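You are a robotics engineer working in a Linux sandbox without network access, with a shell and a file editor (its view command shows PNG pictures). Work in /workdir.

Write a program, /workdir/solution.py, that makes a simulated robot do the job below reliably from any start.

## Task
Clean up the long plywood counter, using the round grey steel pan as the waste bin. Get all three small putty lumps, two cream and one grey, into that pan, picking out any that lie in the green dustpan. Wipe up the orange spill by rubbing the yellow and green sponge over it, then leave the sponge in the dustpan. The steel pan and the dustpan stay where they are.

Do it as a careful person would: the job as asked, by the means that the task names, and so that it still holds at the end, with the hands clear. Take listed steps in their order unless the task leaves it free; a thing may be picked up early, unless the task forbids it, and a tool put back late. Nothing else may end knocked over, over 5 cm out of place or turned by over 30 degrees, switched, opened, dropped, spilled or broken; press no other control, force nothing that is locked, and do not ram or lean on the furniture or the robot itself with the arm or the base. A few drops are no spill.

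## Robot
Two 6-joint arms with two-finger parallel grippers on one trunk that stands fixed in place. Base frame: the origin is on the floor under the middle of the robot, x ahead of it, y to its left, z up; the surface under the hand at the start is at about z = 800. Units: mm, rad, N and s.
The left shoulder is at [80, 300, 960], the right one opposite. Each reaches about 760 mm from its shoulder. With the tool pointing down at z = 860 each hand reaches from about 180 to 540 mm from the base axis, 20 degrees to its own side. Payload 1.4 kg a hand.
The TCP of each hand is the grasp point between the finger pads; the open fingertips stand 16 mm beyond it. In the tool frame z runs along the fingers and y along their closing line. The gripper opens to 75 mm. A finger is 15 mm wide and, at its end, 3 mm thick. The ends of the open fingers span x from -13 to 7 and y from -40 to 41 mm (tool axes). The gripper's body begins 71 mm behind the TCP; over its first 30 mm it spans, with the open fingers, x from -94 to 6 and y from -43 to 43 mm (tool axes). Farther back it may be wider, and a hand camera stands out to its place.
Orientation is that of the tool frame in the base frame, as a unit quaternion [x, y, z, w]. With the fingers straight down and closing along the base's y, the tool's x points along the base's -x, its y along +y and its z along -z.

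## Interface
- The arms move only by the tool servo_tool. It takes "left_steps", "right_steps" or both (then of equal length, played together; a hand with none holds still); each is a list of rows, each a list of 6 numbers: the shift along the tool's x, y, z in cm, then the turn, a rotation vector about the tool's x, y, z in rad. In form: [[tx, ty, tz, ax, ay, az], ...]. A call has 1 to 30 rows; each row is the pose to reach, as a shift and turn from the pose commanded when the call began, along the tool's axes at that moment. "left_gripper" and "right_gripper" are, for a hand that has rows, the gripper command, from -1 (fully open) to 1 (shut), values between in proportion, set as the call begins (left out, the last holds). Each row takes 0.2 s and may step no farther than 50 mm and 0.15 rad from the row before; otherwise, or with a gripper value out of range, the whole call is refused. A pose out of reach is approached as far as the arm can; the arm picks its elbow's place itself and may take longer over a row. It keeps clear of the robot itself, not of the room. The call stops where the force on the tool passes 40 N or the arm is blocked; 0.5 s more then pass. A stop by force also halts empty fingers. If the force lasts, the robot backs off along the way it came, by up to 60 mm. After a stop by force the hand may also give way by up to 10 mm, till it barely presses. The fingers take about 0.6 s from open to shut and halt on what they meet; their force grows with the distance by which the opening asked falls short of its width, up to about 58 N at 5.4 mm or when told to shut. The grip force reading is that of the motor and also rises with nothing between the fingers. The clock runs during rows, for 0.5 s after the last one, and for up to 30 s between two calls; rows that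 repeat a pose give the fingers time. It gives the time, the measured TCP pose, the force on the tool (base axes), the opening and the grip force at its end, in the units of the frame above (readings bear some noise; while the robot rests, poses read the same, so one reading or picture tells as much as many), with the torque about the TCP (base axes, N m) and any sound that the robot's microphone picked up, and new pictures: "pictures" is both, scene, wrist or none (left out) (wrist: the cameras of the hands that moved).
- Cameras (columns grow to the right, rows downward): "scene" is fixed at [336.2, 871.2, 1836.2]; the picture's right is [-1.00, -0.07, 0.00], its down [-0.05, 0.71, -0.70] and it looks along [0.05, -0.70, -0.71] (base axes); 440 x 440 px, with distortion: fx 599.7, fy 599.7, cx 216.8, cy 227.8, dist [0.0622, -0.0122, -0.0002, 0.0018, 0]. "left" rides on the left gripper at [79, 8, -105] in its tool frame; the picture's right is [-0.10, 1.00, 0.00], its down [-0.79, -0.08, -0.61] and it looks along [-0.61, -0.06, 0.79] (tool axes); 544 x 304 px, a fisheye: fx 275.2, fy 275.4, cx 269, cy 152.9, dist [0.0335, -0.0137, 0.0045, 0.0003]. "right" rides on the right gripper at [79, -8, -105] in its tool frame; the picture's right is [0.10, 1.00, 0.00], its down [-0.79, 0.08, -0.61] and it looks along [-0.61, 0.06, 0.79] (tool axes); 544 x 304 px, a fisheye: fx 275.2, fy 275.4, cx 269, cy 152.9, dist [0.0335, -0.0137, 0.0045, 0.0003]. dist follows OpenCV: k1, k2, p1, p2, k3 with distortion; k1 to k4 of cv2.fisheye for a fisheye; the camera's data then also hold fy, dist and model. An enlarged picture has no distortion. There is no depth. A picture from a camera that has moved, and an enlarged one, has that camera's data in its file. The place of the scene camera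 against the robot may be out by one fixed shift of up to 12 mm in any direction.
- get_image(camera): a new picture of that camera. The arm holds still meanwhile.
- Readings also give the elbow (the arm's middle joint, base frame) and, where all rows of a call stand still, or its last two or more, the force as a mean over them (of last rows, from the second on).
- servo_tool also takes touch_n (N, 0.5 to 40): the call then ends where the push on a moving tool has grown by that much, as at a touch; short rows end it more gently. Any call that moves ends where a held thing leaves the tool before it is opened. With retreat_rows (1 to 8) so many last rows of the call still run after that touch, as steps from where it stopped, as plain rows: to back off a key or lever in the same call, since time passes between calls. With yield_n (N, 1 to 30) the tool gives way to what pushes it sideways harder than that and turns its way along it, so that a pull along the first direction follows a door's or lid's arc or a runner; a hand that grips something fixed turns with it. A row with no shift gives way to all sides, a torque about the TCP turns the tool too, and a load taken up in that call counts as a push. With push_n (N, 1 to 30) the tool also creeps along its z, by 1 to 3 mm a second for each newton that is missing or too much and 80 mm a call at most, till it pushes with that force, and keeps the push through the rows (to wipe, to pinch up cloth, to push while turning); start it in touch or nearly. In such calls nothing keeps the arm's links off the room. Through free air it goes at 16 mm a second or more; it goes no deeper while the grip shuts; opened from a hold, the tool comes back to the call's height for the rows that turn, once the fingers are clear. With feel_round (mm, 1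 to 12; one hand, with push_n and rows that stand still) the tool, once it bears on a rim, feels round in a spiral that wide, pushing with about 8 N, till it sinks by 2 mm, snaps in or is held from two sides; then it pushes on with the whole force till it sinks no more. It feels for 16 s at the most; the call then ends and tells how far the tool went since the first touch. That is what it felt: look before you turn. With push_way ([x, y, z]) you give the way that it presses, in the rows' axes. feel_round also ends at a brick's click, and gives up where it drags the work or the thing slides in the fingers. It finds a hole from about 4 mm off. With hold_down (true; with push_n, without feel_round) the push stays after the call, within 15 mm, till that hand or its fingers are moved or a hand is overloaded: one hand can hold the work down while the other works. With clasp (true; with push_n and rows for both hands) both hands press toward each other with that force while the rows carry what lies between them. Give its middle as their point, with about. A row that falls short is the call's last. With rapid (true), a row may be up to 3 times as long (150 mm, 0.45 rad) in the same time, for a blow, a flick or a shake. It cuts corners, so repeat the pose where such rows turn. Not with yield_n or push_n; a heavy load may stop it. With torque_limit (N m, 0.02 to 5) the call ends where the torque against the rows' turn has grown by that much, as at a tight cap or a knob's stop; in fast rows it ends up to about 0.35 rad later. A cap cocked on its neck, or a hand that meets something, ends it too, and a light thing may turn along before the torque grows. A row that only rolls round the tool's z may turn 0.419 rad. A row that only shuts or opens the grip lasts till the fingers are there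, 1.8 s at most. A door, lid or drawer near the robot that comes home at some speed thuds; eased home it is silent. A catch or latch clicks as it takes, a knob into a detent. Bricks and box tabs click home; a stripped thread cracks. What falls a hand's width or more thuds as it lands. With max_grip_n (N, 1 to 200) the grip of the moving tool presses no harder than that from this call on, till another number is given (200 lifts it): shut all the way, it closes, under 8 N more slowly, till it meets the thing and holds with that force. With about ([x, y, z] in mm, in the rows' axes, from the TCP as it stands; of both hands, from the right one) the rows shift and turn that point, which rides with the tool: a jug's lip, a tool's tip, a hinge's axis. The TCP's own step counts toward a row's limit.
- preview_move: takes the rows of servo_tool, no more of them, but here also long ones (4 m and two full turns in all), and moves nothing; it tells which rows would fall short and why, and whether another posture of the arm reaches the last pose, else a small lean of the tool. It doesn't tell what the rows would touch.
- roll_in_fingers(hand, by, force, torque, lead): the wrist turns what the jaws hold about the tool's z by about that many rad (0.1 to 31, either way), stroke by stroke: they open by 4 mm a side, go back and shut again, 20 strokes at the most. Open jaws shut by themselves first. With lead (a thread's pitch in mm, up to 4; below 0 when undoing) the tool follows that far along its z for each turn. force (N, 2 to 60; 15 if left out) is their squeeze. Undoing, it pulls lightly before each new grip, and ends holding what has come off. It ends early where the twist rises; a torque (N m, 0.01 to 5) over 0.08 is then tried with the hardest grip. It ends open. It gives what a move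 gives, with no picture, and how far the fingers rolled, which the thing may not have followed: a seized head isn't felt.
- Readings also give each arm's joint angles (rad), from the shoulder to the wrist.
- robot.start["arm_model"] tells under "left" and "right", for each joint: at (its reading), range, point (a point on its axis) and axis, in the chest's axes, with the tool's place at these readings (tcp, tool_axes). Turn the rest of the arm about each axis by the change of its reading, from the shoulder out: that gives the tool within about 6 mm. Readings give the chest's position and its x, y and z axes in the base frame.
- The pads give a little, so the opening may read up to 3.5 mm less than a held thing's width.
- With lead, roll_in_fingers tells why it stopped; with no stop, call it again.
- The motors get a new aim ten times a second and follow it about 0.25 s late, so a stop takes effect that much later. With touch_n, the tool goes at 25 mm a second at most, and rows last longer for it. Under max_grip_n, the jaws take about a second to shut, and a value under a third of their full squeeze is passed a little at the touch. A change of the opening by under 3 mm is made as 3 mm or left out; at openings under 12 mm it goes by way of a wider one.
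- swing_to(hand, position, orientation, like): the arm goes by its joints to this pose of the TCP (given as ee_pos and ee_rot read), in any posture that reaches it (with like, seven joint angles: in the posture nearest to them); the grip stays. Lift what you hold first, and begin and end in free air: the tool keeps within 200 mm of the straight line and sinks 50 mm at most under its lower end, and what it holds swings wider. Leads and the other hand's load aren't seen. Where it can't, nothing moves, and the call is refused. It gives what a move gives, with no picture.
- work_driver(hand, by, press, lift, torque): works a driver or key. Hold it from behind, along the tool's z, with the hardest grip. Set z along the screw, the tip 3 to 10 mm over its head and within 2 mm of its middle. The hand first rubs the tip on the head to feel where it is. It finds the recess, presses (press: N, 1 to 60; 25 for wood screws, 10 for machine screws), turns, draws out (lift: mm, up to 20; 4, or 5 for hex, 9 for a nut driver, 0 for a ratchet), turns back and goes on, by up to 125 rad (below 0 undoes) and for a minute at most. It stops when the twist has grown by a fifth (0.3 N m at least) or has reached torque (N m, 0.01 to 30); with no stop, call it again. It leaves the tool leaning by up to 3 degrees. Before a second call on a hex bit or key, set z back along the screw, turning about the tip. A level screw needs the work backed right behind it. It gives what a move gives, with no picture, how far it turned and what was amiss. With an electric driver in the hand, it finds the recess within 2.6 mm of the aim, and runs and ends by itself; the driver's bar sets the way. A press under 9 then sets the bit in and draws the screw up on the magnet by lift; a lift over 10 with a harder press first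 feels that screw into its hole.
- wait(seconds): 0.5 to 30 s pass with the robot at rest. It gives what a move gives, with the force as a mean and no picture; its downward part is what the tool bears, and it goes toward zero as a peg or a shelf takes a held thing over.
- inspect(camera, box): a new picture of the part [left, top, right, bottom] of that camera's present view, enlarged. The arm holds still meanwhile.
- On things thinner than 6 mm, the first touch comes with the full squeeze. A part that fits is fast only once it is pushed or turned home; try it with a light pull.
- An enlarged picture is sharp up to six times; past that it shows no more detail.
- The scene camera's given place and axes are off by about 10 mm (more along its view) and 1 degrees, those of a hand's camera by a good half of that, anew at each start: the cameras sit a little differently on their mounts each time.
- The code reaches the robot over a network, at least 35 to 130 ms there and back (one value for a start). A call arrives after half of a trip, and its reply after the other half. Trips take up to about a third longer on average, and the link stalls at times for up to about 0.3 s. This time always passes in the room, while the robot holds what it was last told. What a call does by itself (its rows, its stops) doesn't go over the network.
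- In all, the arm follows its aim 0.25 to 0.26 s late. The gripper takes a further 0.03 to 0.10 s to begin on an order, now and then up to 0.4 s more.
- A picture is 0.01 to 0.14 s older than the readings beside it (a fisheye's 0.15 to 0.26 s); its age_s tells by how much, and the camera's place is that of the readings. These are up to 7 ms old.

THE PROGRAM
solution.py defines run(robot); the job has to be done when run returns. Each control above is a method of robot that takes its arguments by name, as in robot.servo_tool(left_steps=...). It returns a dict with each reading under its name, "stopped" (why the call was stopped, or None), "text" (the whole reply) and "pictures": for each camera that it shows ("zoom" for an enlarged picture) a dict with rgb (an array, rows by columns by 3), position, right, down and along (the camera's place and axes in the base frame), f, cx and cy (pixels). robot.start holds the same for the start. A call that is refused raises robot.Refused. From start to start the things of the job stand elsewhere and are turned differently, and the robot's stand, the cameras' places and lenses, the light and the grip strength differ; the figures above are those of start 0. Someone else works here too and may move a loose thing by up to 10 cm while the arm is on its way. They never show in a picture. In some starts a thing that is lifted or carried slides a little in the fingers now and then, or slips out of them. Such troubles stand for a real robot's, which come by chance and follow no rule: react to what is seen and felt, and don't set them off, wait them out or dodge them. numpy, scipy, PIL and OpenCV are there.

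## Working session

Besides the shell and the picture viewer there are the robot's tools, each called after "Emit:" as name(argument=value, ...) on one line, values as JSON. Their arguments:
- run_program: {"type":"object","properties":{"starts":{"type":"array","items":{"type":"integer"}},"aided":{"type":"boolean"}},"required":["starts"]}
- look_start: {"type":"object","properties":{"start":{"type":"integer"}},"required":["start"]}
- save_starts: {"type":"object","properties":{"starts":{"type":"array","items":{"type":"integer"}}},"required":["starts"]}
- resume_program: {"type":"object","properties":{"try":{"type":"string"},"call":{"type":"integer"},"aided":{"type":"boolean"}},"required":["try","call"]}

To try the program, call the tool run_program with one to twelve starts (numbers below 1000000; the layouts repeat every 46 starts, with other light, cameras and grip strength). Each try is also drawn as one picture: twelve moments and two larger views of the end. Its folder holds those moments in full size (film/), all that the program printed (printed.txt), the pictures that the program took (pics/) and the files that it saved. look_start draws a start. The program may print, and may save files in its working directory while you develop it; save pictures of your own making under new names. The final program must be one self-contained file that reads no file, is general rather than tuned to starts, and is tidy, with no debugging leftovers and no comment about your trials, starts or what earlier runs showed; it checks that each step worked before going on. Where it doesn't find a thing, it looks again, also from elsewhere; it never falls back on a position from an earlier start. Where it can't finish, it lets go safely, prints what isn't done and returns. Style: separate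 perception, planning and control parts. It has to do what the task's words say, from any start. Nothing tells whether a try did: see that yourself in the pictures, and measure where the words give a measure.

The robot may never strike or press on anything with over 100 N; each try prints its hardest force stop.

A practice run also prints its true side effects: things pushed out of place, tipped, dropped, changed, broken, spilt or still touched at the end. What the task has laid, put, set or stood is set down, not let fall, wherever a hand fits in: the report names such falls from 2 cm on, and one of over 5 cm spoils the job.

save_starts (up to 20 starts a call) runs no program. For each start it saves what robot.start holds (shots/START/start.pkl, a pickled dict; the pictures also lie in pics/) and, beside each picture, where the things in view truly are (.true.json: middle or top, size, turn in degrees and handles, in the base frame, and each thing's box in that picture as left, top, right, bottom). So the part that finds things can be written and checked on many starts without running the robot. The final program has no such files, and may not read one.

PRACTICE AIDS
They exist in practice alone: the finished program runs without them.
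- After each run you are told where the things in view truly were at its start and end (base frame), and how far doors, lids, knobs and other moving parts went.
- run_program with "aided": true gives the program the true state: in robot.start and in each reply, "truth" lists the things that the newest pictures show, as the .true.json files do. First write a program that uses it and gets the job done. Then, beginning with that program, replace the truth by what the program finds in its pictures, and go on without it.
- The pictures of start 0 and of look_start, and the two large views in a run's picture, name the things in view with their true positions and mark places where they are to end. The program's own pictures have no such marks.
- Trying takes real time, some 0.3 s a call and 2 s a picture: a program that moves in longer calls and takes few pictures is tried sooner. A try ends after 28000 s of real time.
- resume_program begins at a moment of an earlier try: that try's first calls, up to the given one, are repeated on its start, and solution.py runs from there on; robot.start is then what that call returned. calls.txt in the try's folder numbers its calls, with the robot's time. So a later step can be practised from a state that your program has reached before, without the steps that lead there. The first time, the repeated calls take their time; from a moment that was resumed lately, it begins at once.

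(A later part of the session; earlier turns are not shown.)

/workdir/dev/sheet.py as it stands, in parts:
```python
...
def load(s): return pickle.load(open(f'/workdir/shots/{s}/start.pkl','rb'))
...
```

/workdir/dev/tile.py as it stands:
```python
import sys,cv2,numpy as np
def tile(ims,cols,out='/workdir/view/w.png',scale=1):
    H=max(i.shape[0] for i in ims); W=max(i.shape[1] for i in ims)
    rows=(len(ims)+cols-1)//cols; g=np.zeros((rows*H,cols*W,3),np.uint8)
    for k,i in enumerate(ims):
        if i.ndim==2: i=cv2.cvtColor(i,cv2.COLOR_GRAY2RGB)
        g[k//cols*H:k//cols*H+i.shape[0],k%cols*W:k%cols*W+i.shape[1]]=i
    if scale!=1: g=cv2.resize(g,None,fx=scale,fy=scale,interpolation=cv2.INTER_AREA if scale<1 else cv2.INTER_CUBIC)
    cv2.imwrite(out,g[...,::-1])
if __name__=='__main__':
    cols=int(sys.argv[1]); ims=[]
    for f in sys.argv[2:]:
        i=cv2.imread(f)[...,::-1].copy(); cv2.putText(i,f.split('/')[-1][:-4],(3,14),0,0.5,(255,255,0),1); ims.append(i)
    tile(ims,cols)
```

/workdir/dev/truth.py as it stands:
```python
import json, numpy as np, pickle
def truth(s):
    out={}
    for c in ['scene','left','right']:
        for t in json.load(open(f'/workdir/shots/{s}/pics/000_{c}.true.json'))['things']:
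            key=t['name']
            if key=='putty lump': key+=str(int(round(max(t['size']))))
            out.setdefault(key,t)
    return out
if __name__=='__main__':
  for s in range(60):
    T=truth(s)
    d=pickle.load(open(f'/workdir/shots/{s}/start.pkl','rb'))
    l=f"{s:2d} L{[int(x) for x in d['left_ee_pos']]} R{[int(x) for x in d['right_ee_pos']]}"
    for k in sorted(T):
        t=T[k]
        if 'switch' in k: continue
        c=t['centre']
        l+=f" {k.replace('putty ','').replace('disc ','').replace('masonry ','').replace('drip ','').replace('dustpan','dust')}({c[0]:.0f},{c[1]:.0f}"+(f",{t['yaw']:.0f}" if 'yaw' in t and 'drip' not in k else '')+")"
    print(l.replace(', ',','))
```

View /workdir/view/w.png

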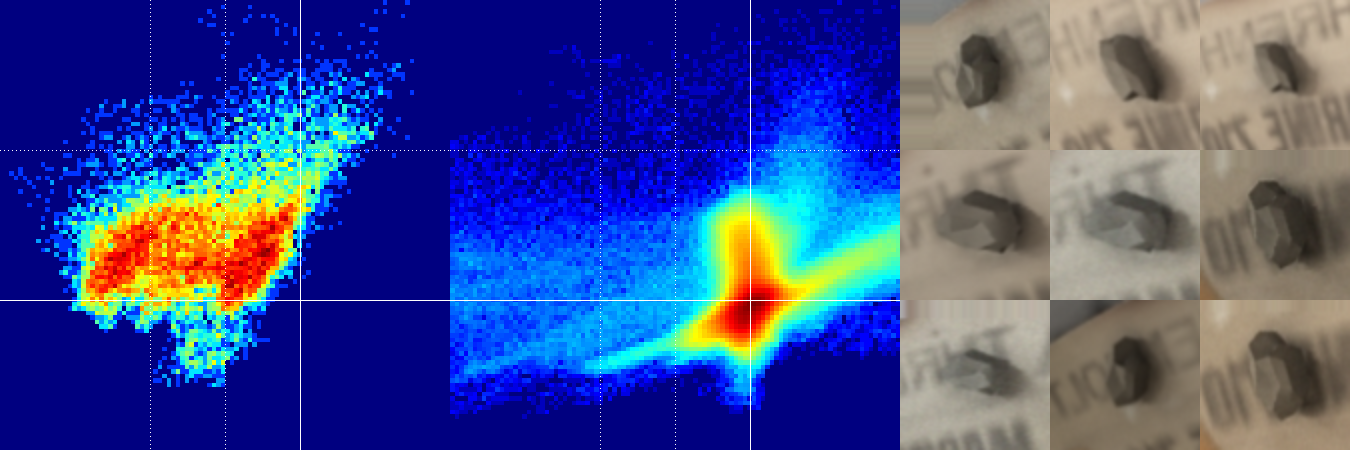

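```bash
cd /workdir; ls; ls src dev runs | head -100; cat src/a_geometry.py
```

```text
dev
pics
runs
shots
solution.py
src
start0
view
dev:
S.py
ba0.pkl
ba1.pkl
ba12.pkl
ba13.pkl
ba14.pkl
ba15.pkl
ba18.pkl
ba20.pkl
ba28.pkl
ba29.pkl
ba34.pkl
ba43.pkl
ba5.pkl
ba7.pkl
base.py
boxpose.py
cam.py
chroma.py
e1.py
e2.py
e3.py
e4.py
lib.py
locate.py
map.pkl
sheet.py
sheetw.py
shift.py
startviews.py
t_ba.py
t_col.py
t_grey.py
tile.py
tips.py
tmap.py
tmap2.py
truth.py

runs:
004_start0
005_start0
006_start0
007_start0
007_start7
008_start1
008_start12
008_start13
008_start14
008_start15
008_start18
008_start20
008_start28
008_start29
008_start34
008_start43
008_start5

src:
a_geometry.py
b_vision.py
"""Clean up a counter: putty lumps into the steel pan, wipe the spill, sponge into the dustpan.

Parts: geometry, perception, planning, control, job.  Units are mm, rad, N and s.
"""
from dataclasses import dataclass, field
from itertools import combinations, product

import cv2
import numpy as np
from scipy import ndimage
from scipy.optimize import least_squares
from scipy.spatial.transform import Rotation

# =====================================================================================
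# Geometry: poses, the arm and the hand
# =====================================================================================

TABLE_Z = 800.0
UP = np.array([0.0, 0.0, 1.0])
SIDES = {"left": 1.0, "right": -1.0}
MAX_GAP = 75.0

ARM_BASE = np.array([60.0, 300.0, 960.0])
SHOULDER_OUT, UPPER_ARM, FOREARM, WRIST_LINK, ELBOW_CRANK = 20.0, 264.0, 252.3, 74.0, 0.2405
WRIST_TO_TCP = np.array([44.0, 0.0, 166.3])
JOINT_LOW = np.array([-1.9, -0.6, 0.3, -1.47, -1.4, -1.98])
JOINT_HIGH = np.array([1.9, 1.9, 2.7, 1.47, 1.4, 1.98])


def turn(rotvec):
    return Rotation.from_rotvec(rotvec).as_matrix()


def rotvec_of(matrix):
    return Rotation.from_matrix(matrix).as_rotvec()


def heading(angle):
    return np.array([np.cos(angle), np.sin(angle), 0.0])


def attitude(yaw=0.0, pitch=0.0, lean=0.0):
    """Fingers down, then leaned along their closing line, pitched forward about it, and yawed."""
    return Rotation.from_euler("xyz", [lean, -pitch, yaw]).as_matrix() @ np.diag([-1.0, 1.0, -1.0])


@dataclass
class Pose:
    p: np.ndarray
    R: np.ndarray

    def __post_init__(self):
        self.p = np.asarray(self.p, float)

    def __matmul__(self, other):
        return Pose(self.p + self.R @ other.p, self.R @ other.R)

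    def inverse(self):
        return Pose(-self.R.T @ self.p, self.R.T)

    def apply(self, points):
        return points @ self.R.T + self.p

    def shifted(self, shift):
        return Pose(self.p + shift, self.R)

    def offset_by(self, error):
        """This pose with a shift (error[:3]) and a turn about its origin (error[3:]), in base axes."""
        return Pose(self.p + error[:3], turn(error[3:]) @ self.R)

    def error_to(self, other):
        return np.r_[other.p - self.p, rotvec_of(other.R @ self.R.T)]


def arm_base(side):
    return ARM_BASE * [1.0, SIDES[side], 1.0]


def joints_for(side, pose):
    """Joint angles (swivel, shoulder, elbow, wrist pitch, wrist yaw, roll); the elbow is straight beyond reach."""
    wrist = pose.p - pose.R @ WRIST_TO_TCP - arm_base(side)
    swivel = np.arctan2(wrist[1], wrist[0])
    out, across, z = heading(swivel), heading(swivel + np.pi / 2), pose.R[:, 2]
    link = np.arctan2(z @ out, z[2]) % (2 * np.pi)
    r = wrist @ out - SHOULDER_OUT - WRIST_LINK * np.sin(link)
    h = wrist[2] - WRIST_LINK * np.cos(link)
    bend = np.arccos(np.clip((r * r + h * h - UPPER_ARM ** 2 - FOREARM ** 2) / (2 * UPPER_ARM * FOREARM), -1, 1))
    shoulder = np.arctan2(r, h) - np.arctan2(FOREARM * np.sin(bend), UPPER_ARM + FOREARM * np.cos(bend))
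    elbow = bend + ELBOW_CRANK
    x0 = np.cos(link) * out - np.sin(link) * UP
    roll = np.arctan2(-x0 @ pose.R[:, 1], x0 @ pose.R[:, 0])
    return np.array([swivel, shoulder, elbow, link - shoulder - elbow, np.arcsin(z @ across), roll])


def pose_for(side, joints):
    swivel, shoulder, elbow, pitch, yaw, roll = joints
    out, across = heading(swivel), heading(swivel + np.pi / 2)

    def ray(angle):
        return np.sin(angle) * out + np.cos(angle) * UP

    link = shoulder + elbow + pitch
    wrist = (arm_base(side) + SHOULDER_OUT * out + UPPER_ARM * ray(shoulder)
             + FOREARM * ray(shoulder + elbow - ELBOW_CRANK) + WRIST_LINK * ray(link))
    z = np.cos(yaw) * ray(link) + np.sin(yaw) * across
    x = turn(z * roll) @ ray(link + np.pi / 2)
    R = np.column_stack([x, np.cross(z, x), z])
    return Pose(wrist + R @ WRIST_TO_TCP, R)


def box_corners(xs, ys, zs):
    return np.array(list(product(xs, ys, zs)), float)


def fill_solid(corners, steps=5):
    """Points along every chord of a convex solid: they cover its edges and faces."""
    share = np.linspace(0, 1, steps)[1:-1, None]
    return np.vstack([corners] + [a + (b - a) * share for a, b in combinations(corners, 2)])


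def finger_parts(gap):
    """The two blades and their carriages as convex solids in tool axes; outlines are (x, z, thickness)."""
    blade = [(7, 16, 3), (-6, 16, 3), (7, -62, 26), (-64, -62, 26)]
    carriage = [(-94, -55, 26), (-52, -44, 20), (8, -62, 26), (8, -85, 26), (-94, -85, 26)]
    return [np.array([(x, sign * (gap / 2 + out), z) for x, z, thick in outline for out in (0, thick)], float)
            for outline in (blade, carriage) for sign in (-1, 1)]


HAND_FRAME = box_corners((-96, 11), (-52, 52), (-105, -70))
HAND_CAMERA = box_corners((70, 104), (-22, 22), (-130, -96))
HAND_WRIST = np.array([(-44 + 80 * np.cos(a), 80 * np.sin(a), z) for a in np.arange(10) * np.pi / 5 for z in (-140, -215)])


def hand_points(gap):
    """Points on the hand's surface, in tool axes."""
    return np.vstack([fill_solid(part) for part in finger_parts(gap) + [HAND_FRAME]]
                     + [fill_solid(HAND_CAMERA, 3), HAND_WRIST])
```

```bash
cd /workdir; cat src/b_vision.py; cat dev/lib.py; cat dev/e4.py
```

```text
# =====================================================================================
# Perception: hand cameras, and where they truly are over the counter
# =====================================================================================

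CELL = 2.0
GRID_X, GRID_Y = np.arange(200.0, 860.0, CELL), np.arange(-640.0, 640.0, CELL)
GRID = np.stack(np.meshgrid(GRID_X, GRID_Y, [TABLE_Z], indexing="ij"), -1)[:, :, 0].astype(np.float32)
SURELY_COUNTER = GRID[..., 0] > 360
FINGERTIPS = np.array([[7.0, -39.0, 16.0], [7.0, 39.0, 16.0]])


def blur(image, sigma):
    return cv2.GaussianBlur(np.asarray(image, np.float32), (0, 0), sigma)


def masked_blur(image, weight, sigma):
    return blur(image * weight, sigma) / (blur(weight, sigma) + 1e-6)


def disc(radius):
    return cv2.getStructuringElement(cv2.MORPH_ELLIPSE, (2 * radius + 1, 2 * radius + 1))


def grow(mask, radius):
    return cv2.dilate(mask.astype(np.uint8), disc(radius)) > 0


def shrink(mask, radius):
    return cv2.erode(mask.astype(np.uint8), disc(radius), borderValue=0) > 0


def log_colour(rgb, sigma):
    """Per pixel: log brightness, warmth (red over blue) and greenness."""
    r, g, b = np.moveaxis(np.log(blur(rgb, sigma) + 4), -1, 0)
    return np.stack([(r + g + b) / 3, r - b, g - (r + b) / 2], -1)


def camera_pose(picture):
    u, _, v = np.linalg.svd(np.column_stack([picture["right"], picture["down"], picture["along"]]))
    return Pose(picture["position"], u @ v)


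class Lens:
    """A hand camera's fisheye lens."""

    def __init__(self, picture):
        self.focal = np.array([picture["f"], picture["fy"]], np.float32)
        self.centre = np.array([picture["cx"], picture["cy"]], np.float32)
        self.series = [float(k) for k in picture["dist"]]
        self.shape = picture["rgb"].shape[:2]

    def _stretch(self, angle):
        square, k = angle * angle, self.series
        return 1 + square * (k[0] + square * (k[1] + square * (k[2] + square * k[3])))

    def project(self, points):
        radius = np.hypot(points[..., 0], points[..., 1]) + 1e-6
        angle = np.minimum(np.arctan2(radius, points[..., 2]), 1.5)
        return points[..., :2] * (angle * self._stretch(angle) / radius)[..., None] * self.focal + self.centre

    def rays(self, pixels):
        xy = (pixels - self.centre) / self.focal
        radius = angle = np.hypot(xy[..., 0], xy[..., 1]) + 1e-9
        for _ in range(6):
            angle = radius / self._stretch(angle)
        return np.concatenate([xy * (np.sin(angle) / radius)[..., None], np.cos(angle)[..., None]], -1)

    def silhouette(self, solids):
        """Mask of the pixels covered by convex solids, each given as points in camera axes."""
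        mask = np.zeros(self.shape, np.uint8)
        for points in solids:
            cv2.fillConvexPoly(mask, cv2.convexHull(np.round(self.project(points)).astype(np.int32)), 1)
        return mask > 0


def calibrate_mount(lens, given, pictures):
    """The camera's true pose on the hand, from where the open fingertips show in its pictures."""
    colours = [log_colour(picture["rgb"], 0.7) for picture in pictures]
    tips = []
    for tip in FINGERTIPS:
        u, v = lens.project(given.inverse().apply(tip * [0, 1.1, -2.2])).astype(int)
        alike = [np.linalg.norm((c - np.median(c[v - 4:v + 5, u - 4:u + 5], (0, 1)))[..., 1:], axis=-1) < 0.15
                 for c in colours]
        finger = cv2.morphologyEx(np.all(alike, 0).astype(np.uint8), cv2.MORPH_OPEN, np.ones((2, 2), np.uint8))
        tip_u, tip_v = lens.project(given.inverse().apply(tip)).astype(int)
        top, left = tip_v - 40, tip_u - 50
        count, labels, stats, _ = cv2.connectedComponentsWithStats(finger[top:tip_v + 80, left:tip_u + 50])
        if count < 2:
            return None
        rows, columns = np.nonzero(labels == 1 + stats[1:, cv2.CC_STAT_AREA].argmax())
        tips.append([left + columns[rows <= rows.min() + 2].mean(), top + rows.min() - 0.5])

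    def misfit(error):
        seen = lens.project(given.offset_by(error).inverse().apply(FINGERTIPS))
        return np.r_[(seen - tips).ravel(), error[:3] / 7, error[3:] / 0.01]

    fit = least_squares(misfit, np.zeros(6))
    return given.offset_by(fit.x) if np.linalg.norm(fit.fun) < 5 else None


class View:
    """A hand camera's picture.  `error` takes the hand's read pose to its true pose."""

    def __init__(self, side, rgb, lens, mount, read, error, gap, load=()):
        self.side, self.rgb, self.lens, self.mount, self.read = side, rgb, lens, mount, read
        self.error = np.array(error, float)
        solids = finger_parts(gap) + [HAND_FRAME] + list(load)
        self.open = ~grow(lens.silhouette([mount.inverse().apply(fill_solid(s)) for s in solids]), 4)
        self.open[[0, -1]] = self.open[:, [0, -1]] = False
        self.pixels = np.stack(np.meshgrid(*map(np.arange, lens.shape[::-1])), -1)
        colour = log_colour(rgb, 1.0)
        ahead = self.on_plane(self.pixels, TABLE_Z)[..., 0]
        likely = self.open & (ahead > 300) & (ahead < 800) & (colour[..., 1] > 0.08) & (abs(colour[..., 2]) < 0.09)
        wood = np.median(colour[likely if likely.sum() > 500 else self.open], 0)
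        self.colour = colour - wood
        self.light, self.warm, self.green = np.moveaxis(self.colour, -1, 0)
        self.wood = self.open & (abs(self.warm) < 0.14) & (abs(self.green) < 0.05)
        self.grain = log_colour(rgb, 0.5)[..., 0]

    @property
    def hand(self):
        return self.read.offset_by(self.error)

    @property
    def camera(self):
        return self.hand @ self.mount

    def project(self, points):
        camera = self.camera
        return self.lens.project((points - camera.p.astype(points.dtype)) @ camera.R.astype(points.dtype))

    def on_plane(self, pixels, z):
        camera = self.camera
        rays = self.lens.rays(pixels) @ camera.R.T
        return camera.p + rays * ((z - camera.p[2]) / np.minimum(rays[..., 2], -0.05))[..., None]

    def sample(self, points, *images):
        """The images' values where a 2-D array of points shows; zero outside the picture."""
        pixels = self.project(points).astype(np.float32)
        return [cv2.remap(np.asarray(image, np.float32), pixels, None, cv2.INTER_LINEAR) for image in images]

    def footprint(self, points):
        """The length that one pixel spans on the counter at these points."""
        offset = points - self.camera.p.astype(points.dtype)
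        return (offset * offset).sum(-1) / abs(offset[..., 2]) / self.lens.focal[0]

    def texture(self, sigma):
        """The wood's grain laid out on the counter's grid, and a weight for each cell."""
        grain, wood = self.sample(GRID, self.grain, shrink(self.wood, 2))
        size = self.footprint(GRID)
        valid = ((wood > 0.99) & (size < 4.5)).astype(np.float32)
        detail = masked_blur(grain, valid, 1.0) - masked_blur(grain, valid, 6.0)
        detail = 0.05 * np.tanh(detail / 0.05) * valid
        weight = valid * np.minimum(1, (1.5 / size) ** 2) * np.clip(2 * blur(valid, 2.5) - 1, 0, 1)
        return (blur(detail, sigma) if sigma else detail), weight

    def texture_jacobian(self, pattern, cells):
        """How the laid-out texture at these cells changes with `error`."""
        gx, gy = (g[cells] for g in np.gradient(pattern, CELL))
        ray = GRID[cells] - self.camera.p
        slide = np.column_stack([gx, gy, -(gx * ray[:, 0] + gy * ray[:, 1]) / ray[:, 2]])
        return np.hstack([slide, np.cross(GRID[cells] - self.hand.p, slide)])


def likeness(a, b, weight):
    return (weight * a * b).sum() / np.sqrt((weight * a * a).sum() * (weight * b * b).sum() + 1e-12)


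def local_likeness(a, b, weight, sigma=8):
    aa, ab, bb = (blur(weight * x, sigma) for x in (a * a, a * b, b * b))
    return ab / np.sqrt(aa * bb + 1e-12)


class Counter:
    """A map of the counter's grain, against which the hands' true poses are measured."""

    GRAIN_NOISE = 0.06

    def __init__(self, views):
        groups = [[view for view in views if view.side == side] for side in SIDES]
        for group in groups:
            self._adjust(group, (5, 5, 4, 3, 3, 2, 2, 1))
        self._adjust(views, (4, 3, 2, 1, 1, 0, 0))
        layers = [view.texture(0) for view in views]
        total = sum(weight for _, weight in layers)
        summed = sum(detail * weight for detail, weight in layers)
        agreed = sum(weight * local_likeness(detail, (summed - detail * weight) / (total - weight + 0.05), weight)
                     for detail, weight in layers)
        self.pattern, self.agreement, self.total = summed / (total + 0.05), agreed / (total + 0.05), total

    @staticmethod
    def _prior(views):
        """Information matrix: the fingertips are read well near home, the turn is much the same all over."""
        count = len(views)
        covariance = np.zeros((count, 6, count, 6))
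        for (i, a), (j, b) in product(enumerate(views), repeat=2):
            if a.side == b.side:
                home = np.array([397.0, 300.0 * SIDES[a.side], 886.0])
                shared = 1.5 ** 2 + 0.025 ** 2 * (a.read.p - home) @ (b.read.p - home)
                covariance[i, :, j, :] = np.diag([shared] * 3 + [0.05 ** 2] * 3)
                if i == j:
                    covariance[i, :, j, :] += np.diag([1.5 ** 2] * 3 + [0.01 ** 2] * 3)
        return np.linalg.inv(covariance.reshape(6 * count, -1))

    def _adjust(self, views, sigmas):
        """Correct all the views' errors together, so that the grain they show coincides."""
        prior = self._prior(views)
        sparse = np.zeros(SURELY_COUNTER.shape, bool)
        sparse[::2, ::2] = SURELY_COUNTER[::2, ::2]
        for sigma in sigmas:
            details, weights = map(np.array, zip(*[view.texture(sigma) for view in views]))
            mean = (details * weights).sum(0) / (weights.sum(0) + 1e-6)
            scale = 0.02 / (1 + sigma / 2)
            weights = weights / (1 + ((details - mean) / scale) ** 2)
            cells = sparse & ((weights > 0.02).sum(0) > 1)
            total = weights.sum(0)[cells]
            mean = (details * weights).sum(0) / (weights.sum(0) + 1e-6)
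            hessian, gradient, coupling = np.zeros_like(prior), [], []
            for i, view in enumerate(views):
                jacobian = view.texture_jacobian(mean, cells)
                weighted = jacobian * weights[i][cells, None]
                hessian[6 * i:6 * i + 6, 6 * i:6 * i + 6] = weighted.T @ jacobian
                gradient.append(weighted.T @ (details[i] - mean)[cells])
                coupling.append(weighted / np.sqrt(total)[:, None])
            coupling = np.hstack(coupling)
            trust = 1 / (self.GRAIN_NOISE / 2) ** 2
            errors = np.concatenate([view.error for view in views])
            step = np.linalg.solve(trust * (hessian - coupling.T @ coupling) + prior,
                                   trust * np.concatenate(gradient) - prior @ errors)
            for view, change in zip(views, step.reshape(-1, 6)):
                view.error += change
import sys,pickle,glob,time,re; sys.path.insert(0,'/workdir/dev')
import numpy as np
np.set_printoptions(precision=1,suppress=True,linewidth=220)
src=''.join(open(f).read() for f in sorted(glob.glob('/workdir/src/*.py')))
open('/workdir/dev/S.py','w').write(src)
from S import *
from tile import tile
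from truth import truth
def start_of(run): return int(run.rstrip('/').split('start')[-1])
def raw_views(run,upto=99):
    L=pickle.load(open(run+'/log.pkl','rb')); d=L[0][2]; V=[]
    for h in SIDES:
        p=d['pictures'][h]; lens=Lens(p); given=Pose(d[h+'_ee_pos'],Rotation.from_quat(d[h+'_ee_rot']).as_matrix()).inverse()@camera_pose(p)
        pics=[]
        for n,k,r in L:
            if h+'_finger_gap' in r: gap=r[h+'_finger_gap']
            if h in r.get('pictures',{}): pics.append((r['pictures'][h],gap))
        pics=pics[:upto]
        m=calibrate_mount(lens,given,[p for p,g in pics[:2]])
        if m is None: print('MOUNT FAIL',run,h); m=given
        for p,g in pics:
            v=View(h,p['rgb'],lens,m,camera_pose(p)@given.inverse(),np.zeros(6),g); v.pic=p; V.append(v)
    return V
SURVEYS=sorted(glob.glob('/workdir/runs/00[78]_start*'),key=start_of)
import pickle
np.set_printoptions(precision=1,suppress=True,linewidth=200)
LOG=[]
class A:
    def __init__(s,robot):
        s.r=robot; s.last=dict(robot.start); s.aim={h:s.pose(h) for h in SIDES}; LOG.append(('start',{},robot.start))
    def pose(s,h): return Pose(s.last[h+'_ee_pos'],Rotation.from_quat(s.last[h+'_ee_rot']).as_matrix())
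    def call(s,name,**k):
        r=getattr(s.r,name)(**k); LOG.append((name,k,r)); s.last.update(r); return r
    def go(s,T,step=40,line=False,grip={},**k):
        n=2
        for h,t in T.items():
            e=s.aim[h].error_to(t); n=max(n,1.6*np.linalg.norm(e[:3])/step,1.6*np.linalg.norm(e[3:])/0.12)
        n=min(30,int(np.ceil(n))); u=(1-np.cos(np.pi*np.arange(1,n+1)/n))/2
        for h,t in T.items():
            a=s.aim[h]; q0,q1=joints_for(h,a),joints_for(h,t)
            path=[a.offset_by(a.error_to(t)*x) if line else pose_for(h,q0+(q1-q0)*x) for x in u]
            k[h+'_steps']=[[float(v) for v in np.r_[(a.inverse()@p).p/10,rotvec_of((a.inverse()@p).R)]] for p in path]
            if h in grip: k[h+'_gripper']=grip[h]
        r=s.call('servo_tool',**k)
        for h,t in T.items():
            s.aim[h]=t; e=t.error_to(s.pose(h))
            print(f"t{r['t']:.1f} {h} {t.p} q3 {joints_for(h,t)[2]:.2f} err {e[:3]} {np.degrees(e[3:])} F {r[h+'_contact_force']} gap {r[h+'_finger_gap']}",r['stopped'] or '',[x for x in r if 'reach' in x])
        return r
    def series(s,h,n):
        z=[]
        for i in range(n): z.append(s.call('get_image',camera=h)['pictures'][h]['position'][2])
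        print('   cam z',np.array(z))
def run(robot):
    a=A(robot); d=np.radians
    try:
        a.go({h:a.aim[h].shifted(UP*90) for h in SIDES},line=True,pictures='wrist')
        for x,y,pitch in ((330,330,0),(480,330,18),(480,150,20),(330,130,0)):
            a.go({h:Pose([x,y*g,990],attitude(0,d(pitch))) for h,g in SIDES.items()},grip={h:0.9 for h in SIDES})
            a.call('wait',seconds=0.5)
            for h in SIDES: a.call('get_image',camera=h)
        a.call('get_image',camera='scene')
        if SWING:
            a.go({'left':Pose([300,400,990],attitude())})
            for P,yaw,pitch in (([617,20,930],30,45),([617,20,930],30,55),([700,10,920],26,62),([500,-100,900],20,20)):
                a.go({'right':Pose(P,attitude(d(yaw),d(pitch)))}); a.series('right',6)
                a.go({'right':Pose(np.array(P)-UP*20,attitude(d(yaw),d(pitch)))},step=8,line=True); a.series('right',4)
                a.go({'right':Pose([400,-150,950],attitude())})
    finally: pickle.dump(LOG,open('log.pkl','wb'))
```

```bash
cd /workdir; cat dev/truth.py dev/tile.py dev/startviews.py dev/sheet.py; cat dev/t_ba.py; cat shots/0/pics/*left*.true.json | head -120; nproc; free -g
```

```text
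import json, numpy as np, pickle
def truth(s):
    out={}
    for c in ['scene','left','right']:
        for t in json.load(open(f'/workdir/shots/{s}/pics/000_{c}.true.json'))['things']:
            key=t['name']
            if key=='putty lump': key+=str(int(round(max(t['size']))))
            out.setdefault(key,t)
    return out
if __name__=='__main__':
  for s in range(60):
    T=truth(s)
    d=pickle.load(open(f'/workdir/shots/{s}/start.pkl','rb'))
    l=f"{s:2d} L{[int(x) for x in d['left_ee_pos']]} R{[int(x) for x in d['right_ee_pos']]}"
    for k in sorted(T):
        t=T[k]
        if 'switch' in k: continue
        c=t['centre']
        l+=f" {k.replace('putty ','').replace('disc ','').replace('masonry ','').replace('drip ','').replace('dustpan','dust')}({c[0]:.0f},{c[1]:.0f}"+(f",{t['yaw']:.0f}" if 'yaw' in t and 'drip' not in k else '')+")"
    print(l.replace(', ',','))
import sys,cv2,numpy as np
def tile(ims,cols,out='/workdir/view/w.png',scale=1):
    H=max(i.shape[0] for i in ims); W=max(i.shape[1] for i in ims)
    rows=(len(ims)+cols-1)//cols; g=np.zeros((rows*H,cols*W,3),np.uint8)
    for k,i in enumerate(ims):
        if i.ndim==2: i=cv2.cvtColor(i,cv2.COLOR_GRAY2RGB)
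        g[k//cols*H:k//cols*H+i.shape[0],k%cols*W:k%cols*W+i.shape[1]]=i
    if scale!=1: g=cv2.resize(g,None,fx=scale,fy=scale,interpolation=cv2.INTER_AREA if scale<1 else cv2.INTER_CUBIC)
    cv2.imwrite(out,g[...,::-1])
if __name__=='__main__':
    cols=int(sys.argv[1]); ims=[]
    for f in sys.argv[2:]:
        i=cv2.imread(f)[...,::-1].copy(); cv2.putText(i,f.split('/')[-1][:-4],(3,14),0,0.5,(255,255,0),1); ims.append(i)
    tile(ims,cols)
from lib import *
import tmap
from sheet import load
def start_view(s,h,X=pickle.load(open('/workdir/dev/map.pkl','rb'))[2]):
    d=load(s); p=d['pictures'][h]; lens=Lens(p); read=Pose(d[h+'_ee_pos'],Rotation.from_quat(d[h+'_ee_rot']).as_matrix()); given=read.inverse()@camera_pose(p)
    m=calibrate_mount(lens,given,[p]) or given
    return View(h,p['rgb'],lens,m,read,read.error_to(camera_pose(tmap.moved(p,X[(s,h)][0]))@m.inverse()),75)
def ell(t,k=1.0):
    u=np.random.default_rng(0).normal(size=(300,3)); u/=np.linalg.norm(u,axis=1,keepdims=True)
    return Rotation.from_euler('z',t['yaw'],degrees=True).apply(u*np.array(t['size'])/2*k)+t['centre']
import pickle, numpy as np, cv2, sys
def load(s): return pickle.load(open(f'/workdir/shots/{s}/start.pkl','rb'))
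if __name__=='__main__':
    a=int(sys.argv[1]); 
    ims=[]
    for s in range(a,a+12):
        im=load(s)['pictures']['scene']['rgb'].copy()
        cv2.putText(im,str(s),(5,25),0,0.9,(255,255,0),2)
        ims.append(im)
    g=np.vstack([np.hstack(ims[i*4:i*4+4]) for i in range(3)])
    cv2.imwrite(f'view/sheet{a}.png',g[...,::-1])
from lib import *
import locate, cam
for run in SURVEYS:
    s=start_of(run); V=raw_views(run,6); t=time.time(); C=Counter(V); t=time.time()-t
    E=[]
    for v in V:
        q=locate.locate(v.pic,s,list(truth(s).values()),Pose(v.pic['position'],cam.camR(v.pic)).error_to(v.camera)); tp=q.p()
        E.append(np.r_[v.hand.error_to(camera_pose(tp)@v.mount.inverse()),q.cc])
    E=np.array(E); E[:,3:6]*=57.3
    print(s,f'{t:.1f}s mean',E.mean(0),'sd',E.std(0),'maxe',abs(np.array([v.error[:3] for v in V])).max(0),'like',min(likeness(v.texture(0)[0],C.pattern,v.texture(0)[1]*SURELY_COUNTER) for v in V).round(2))
    pickle.dump((V,C),open(f'dev/ba{s}.pkl','wb'))
{"time_s": 0.0, "things": [{"name": "putty lump", "centre": [550.0, -270.0, 818.0], "size": [70.0, 38.0, 28.0], "yaw": -90.0, "tilt": 0, "foot_top_z": [804.0, 832.0], "box": [-30, 193, -10, 215]}, {"name": "drip pan", "centre": [617.0, 20.0, 825.0], "size": [140.0, 136.0, 51.0], "yaw": 158.0, "tilt": 0, "foot_top_z": [800.0, 851.0], "box": [43, 204, 131, 287]}, {"name": "putty lump", "centre": [484.0, 295.0, 810.0], "size": [50.0, 28.0, 20.0], "yaw": 60.0, "tilt": 0, "foot_top_z": [800.0, 820.0], "box": [245, 150, 297, 186]}, {"name": "putty lump", "centre": [394.0, 182.0, 807.0], "size": [36.0, 20.0, 14.0], "yaw": -145.0, "tilt": 0, "foot_top_z": [800.0, 814.0], "box": [106, 71, 146, 106]}, {"name": "sponge", "centre": [397.0, -42.0, 816.0], "corners": [[446.0, -65.0, 803.0], [437.0, -6.0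, 817.0], [348.0, -19.0, 829.0], [357.0, -78.0, 803.0]], "top_z": 832.0, "box": [-50, 71, 28, 168]}, {"name": "dustpan", "centre": [512.0, -270.0, 832.0], "size": [343.0, 245.0, 64.0], "yaw": 0.0, "tilt": 0, "foot_top_z": [800.0, 864.0], "handles": [[393.0, -270.0, 849.0]], "box": [-53, 163, 49, 248]}, {"name": "disc sander switch", "centre": [476.0, 530.0, 871.0], "moves": "slides", "axis": [0.53, -0.85, 0.0], "now": -0.0, "shut_open": [0.0, 12.0], "box": [511, 179, 535, 206]}, {"name": "disc sander", "centre": [473.0, 536.0, 856.0], "size": [291.0, 122.0, 112.0], "yaw": -58.0, "tilt": 4, "foot_top_z": [796.0, 916.0], "box": [394, 33, 585, 307]}, {"name": "masonry bit", "centre": [770.0, 199.0, 805.0], "size": [130.0, 10.0, 10.0], "yaw": -82.0, "tilt": 15, "foot_top_z": [799.0, 811.0]}]}2
               total        used        free      shared  buff/cache   available
Mem:               3           0           2           0           1           3
Swap:              0           0           0
```

View /workdir/start0/pics/000_scene.png

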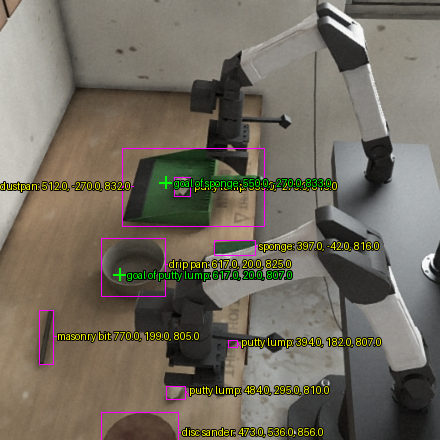

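```bash
cd /workdir; ls runs/008_start5 runs/008_start5/pics; python3 - <<'E'
import sys; sys.path.insert(0,'dev')
from lib import *
V,C=pickle.load(open('dev/ba5.pkl','rb'))
tile([v.rgb for v in V],3)
E
```

```text
runs/008_start5:
calls.txt
film
film.png
log.pkl
pics
printed.txt
solution.py

runs/008_start5/pics:
000_left.json
000_left.png
000_right.json
000_right.png
000_scene.json
000_scene.png
001_left.json
001_left.png
001_right.json
001_right.png
004_left.json
004_left.png
005_right.json
005_right.png
009_left.json
009_left.png
010_right.json
010_right.png
013_left.json
013_left.png
014_right.json
014_right.png
018_left.json
018_left.png
019_right.json
019_right.png
020_scene.json
020_scene.png
```

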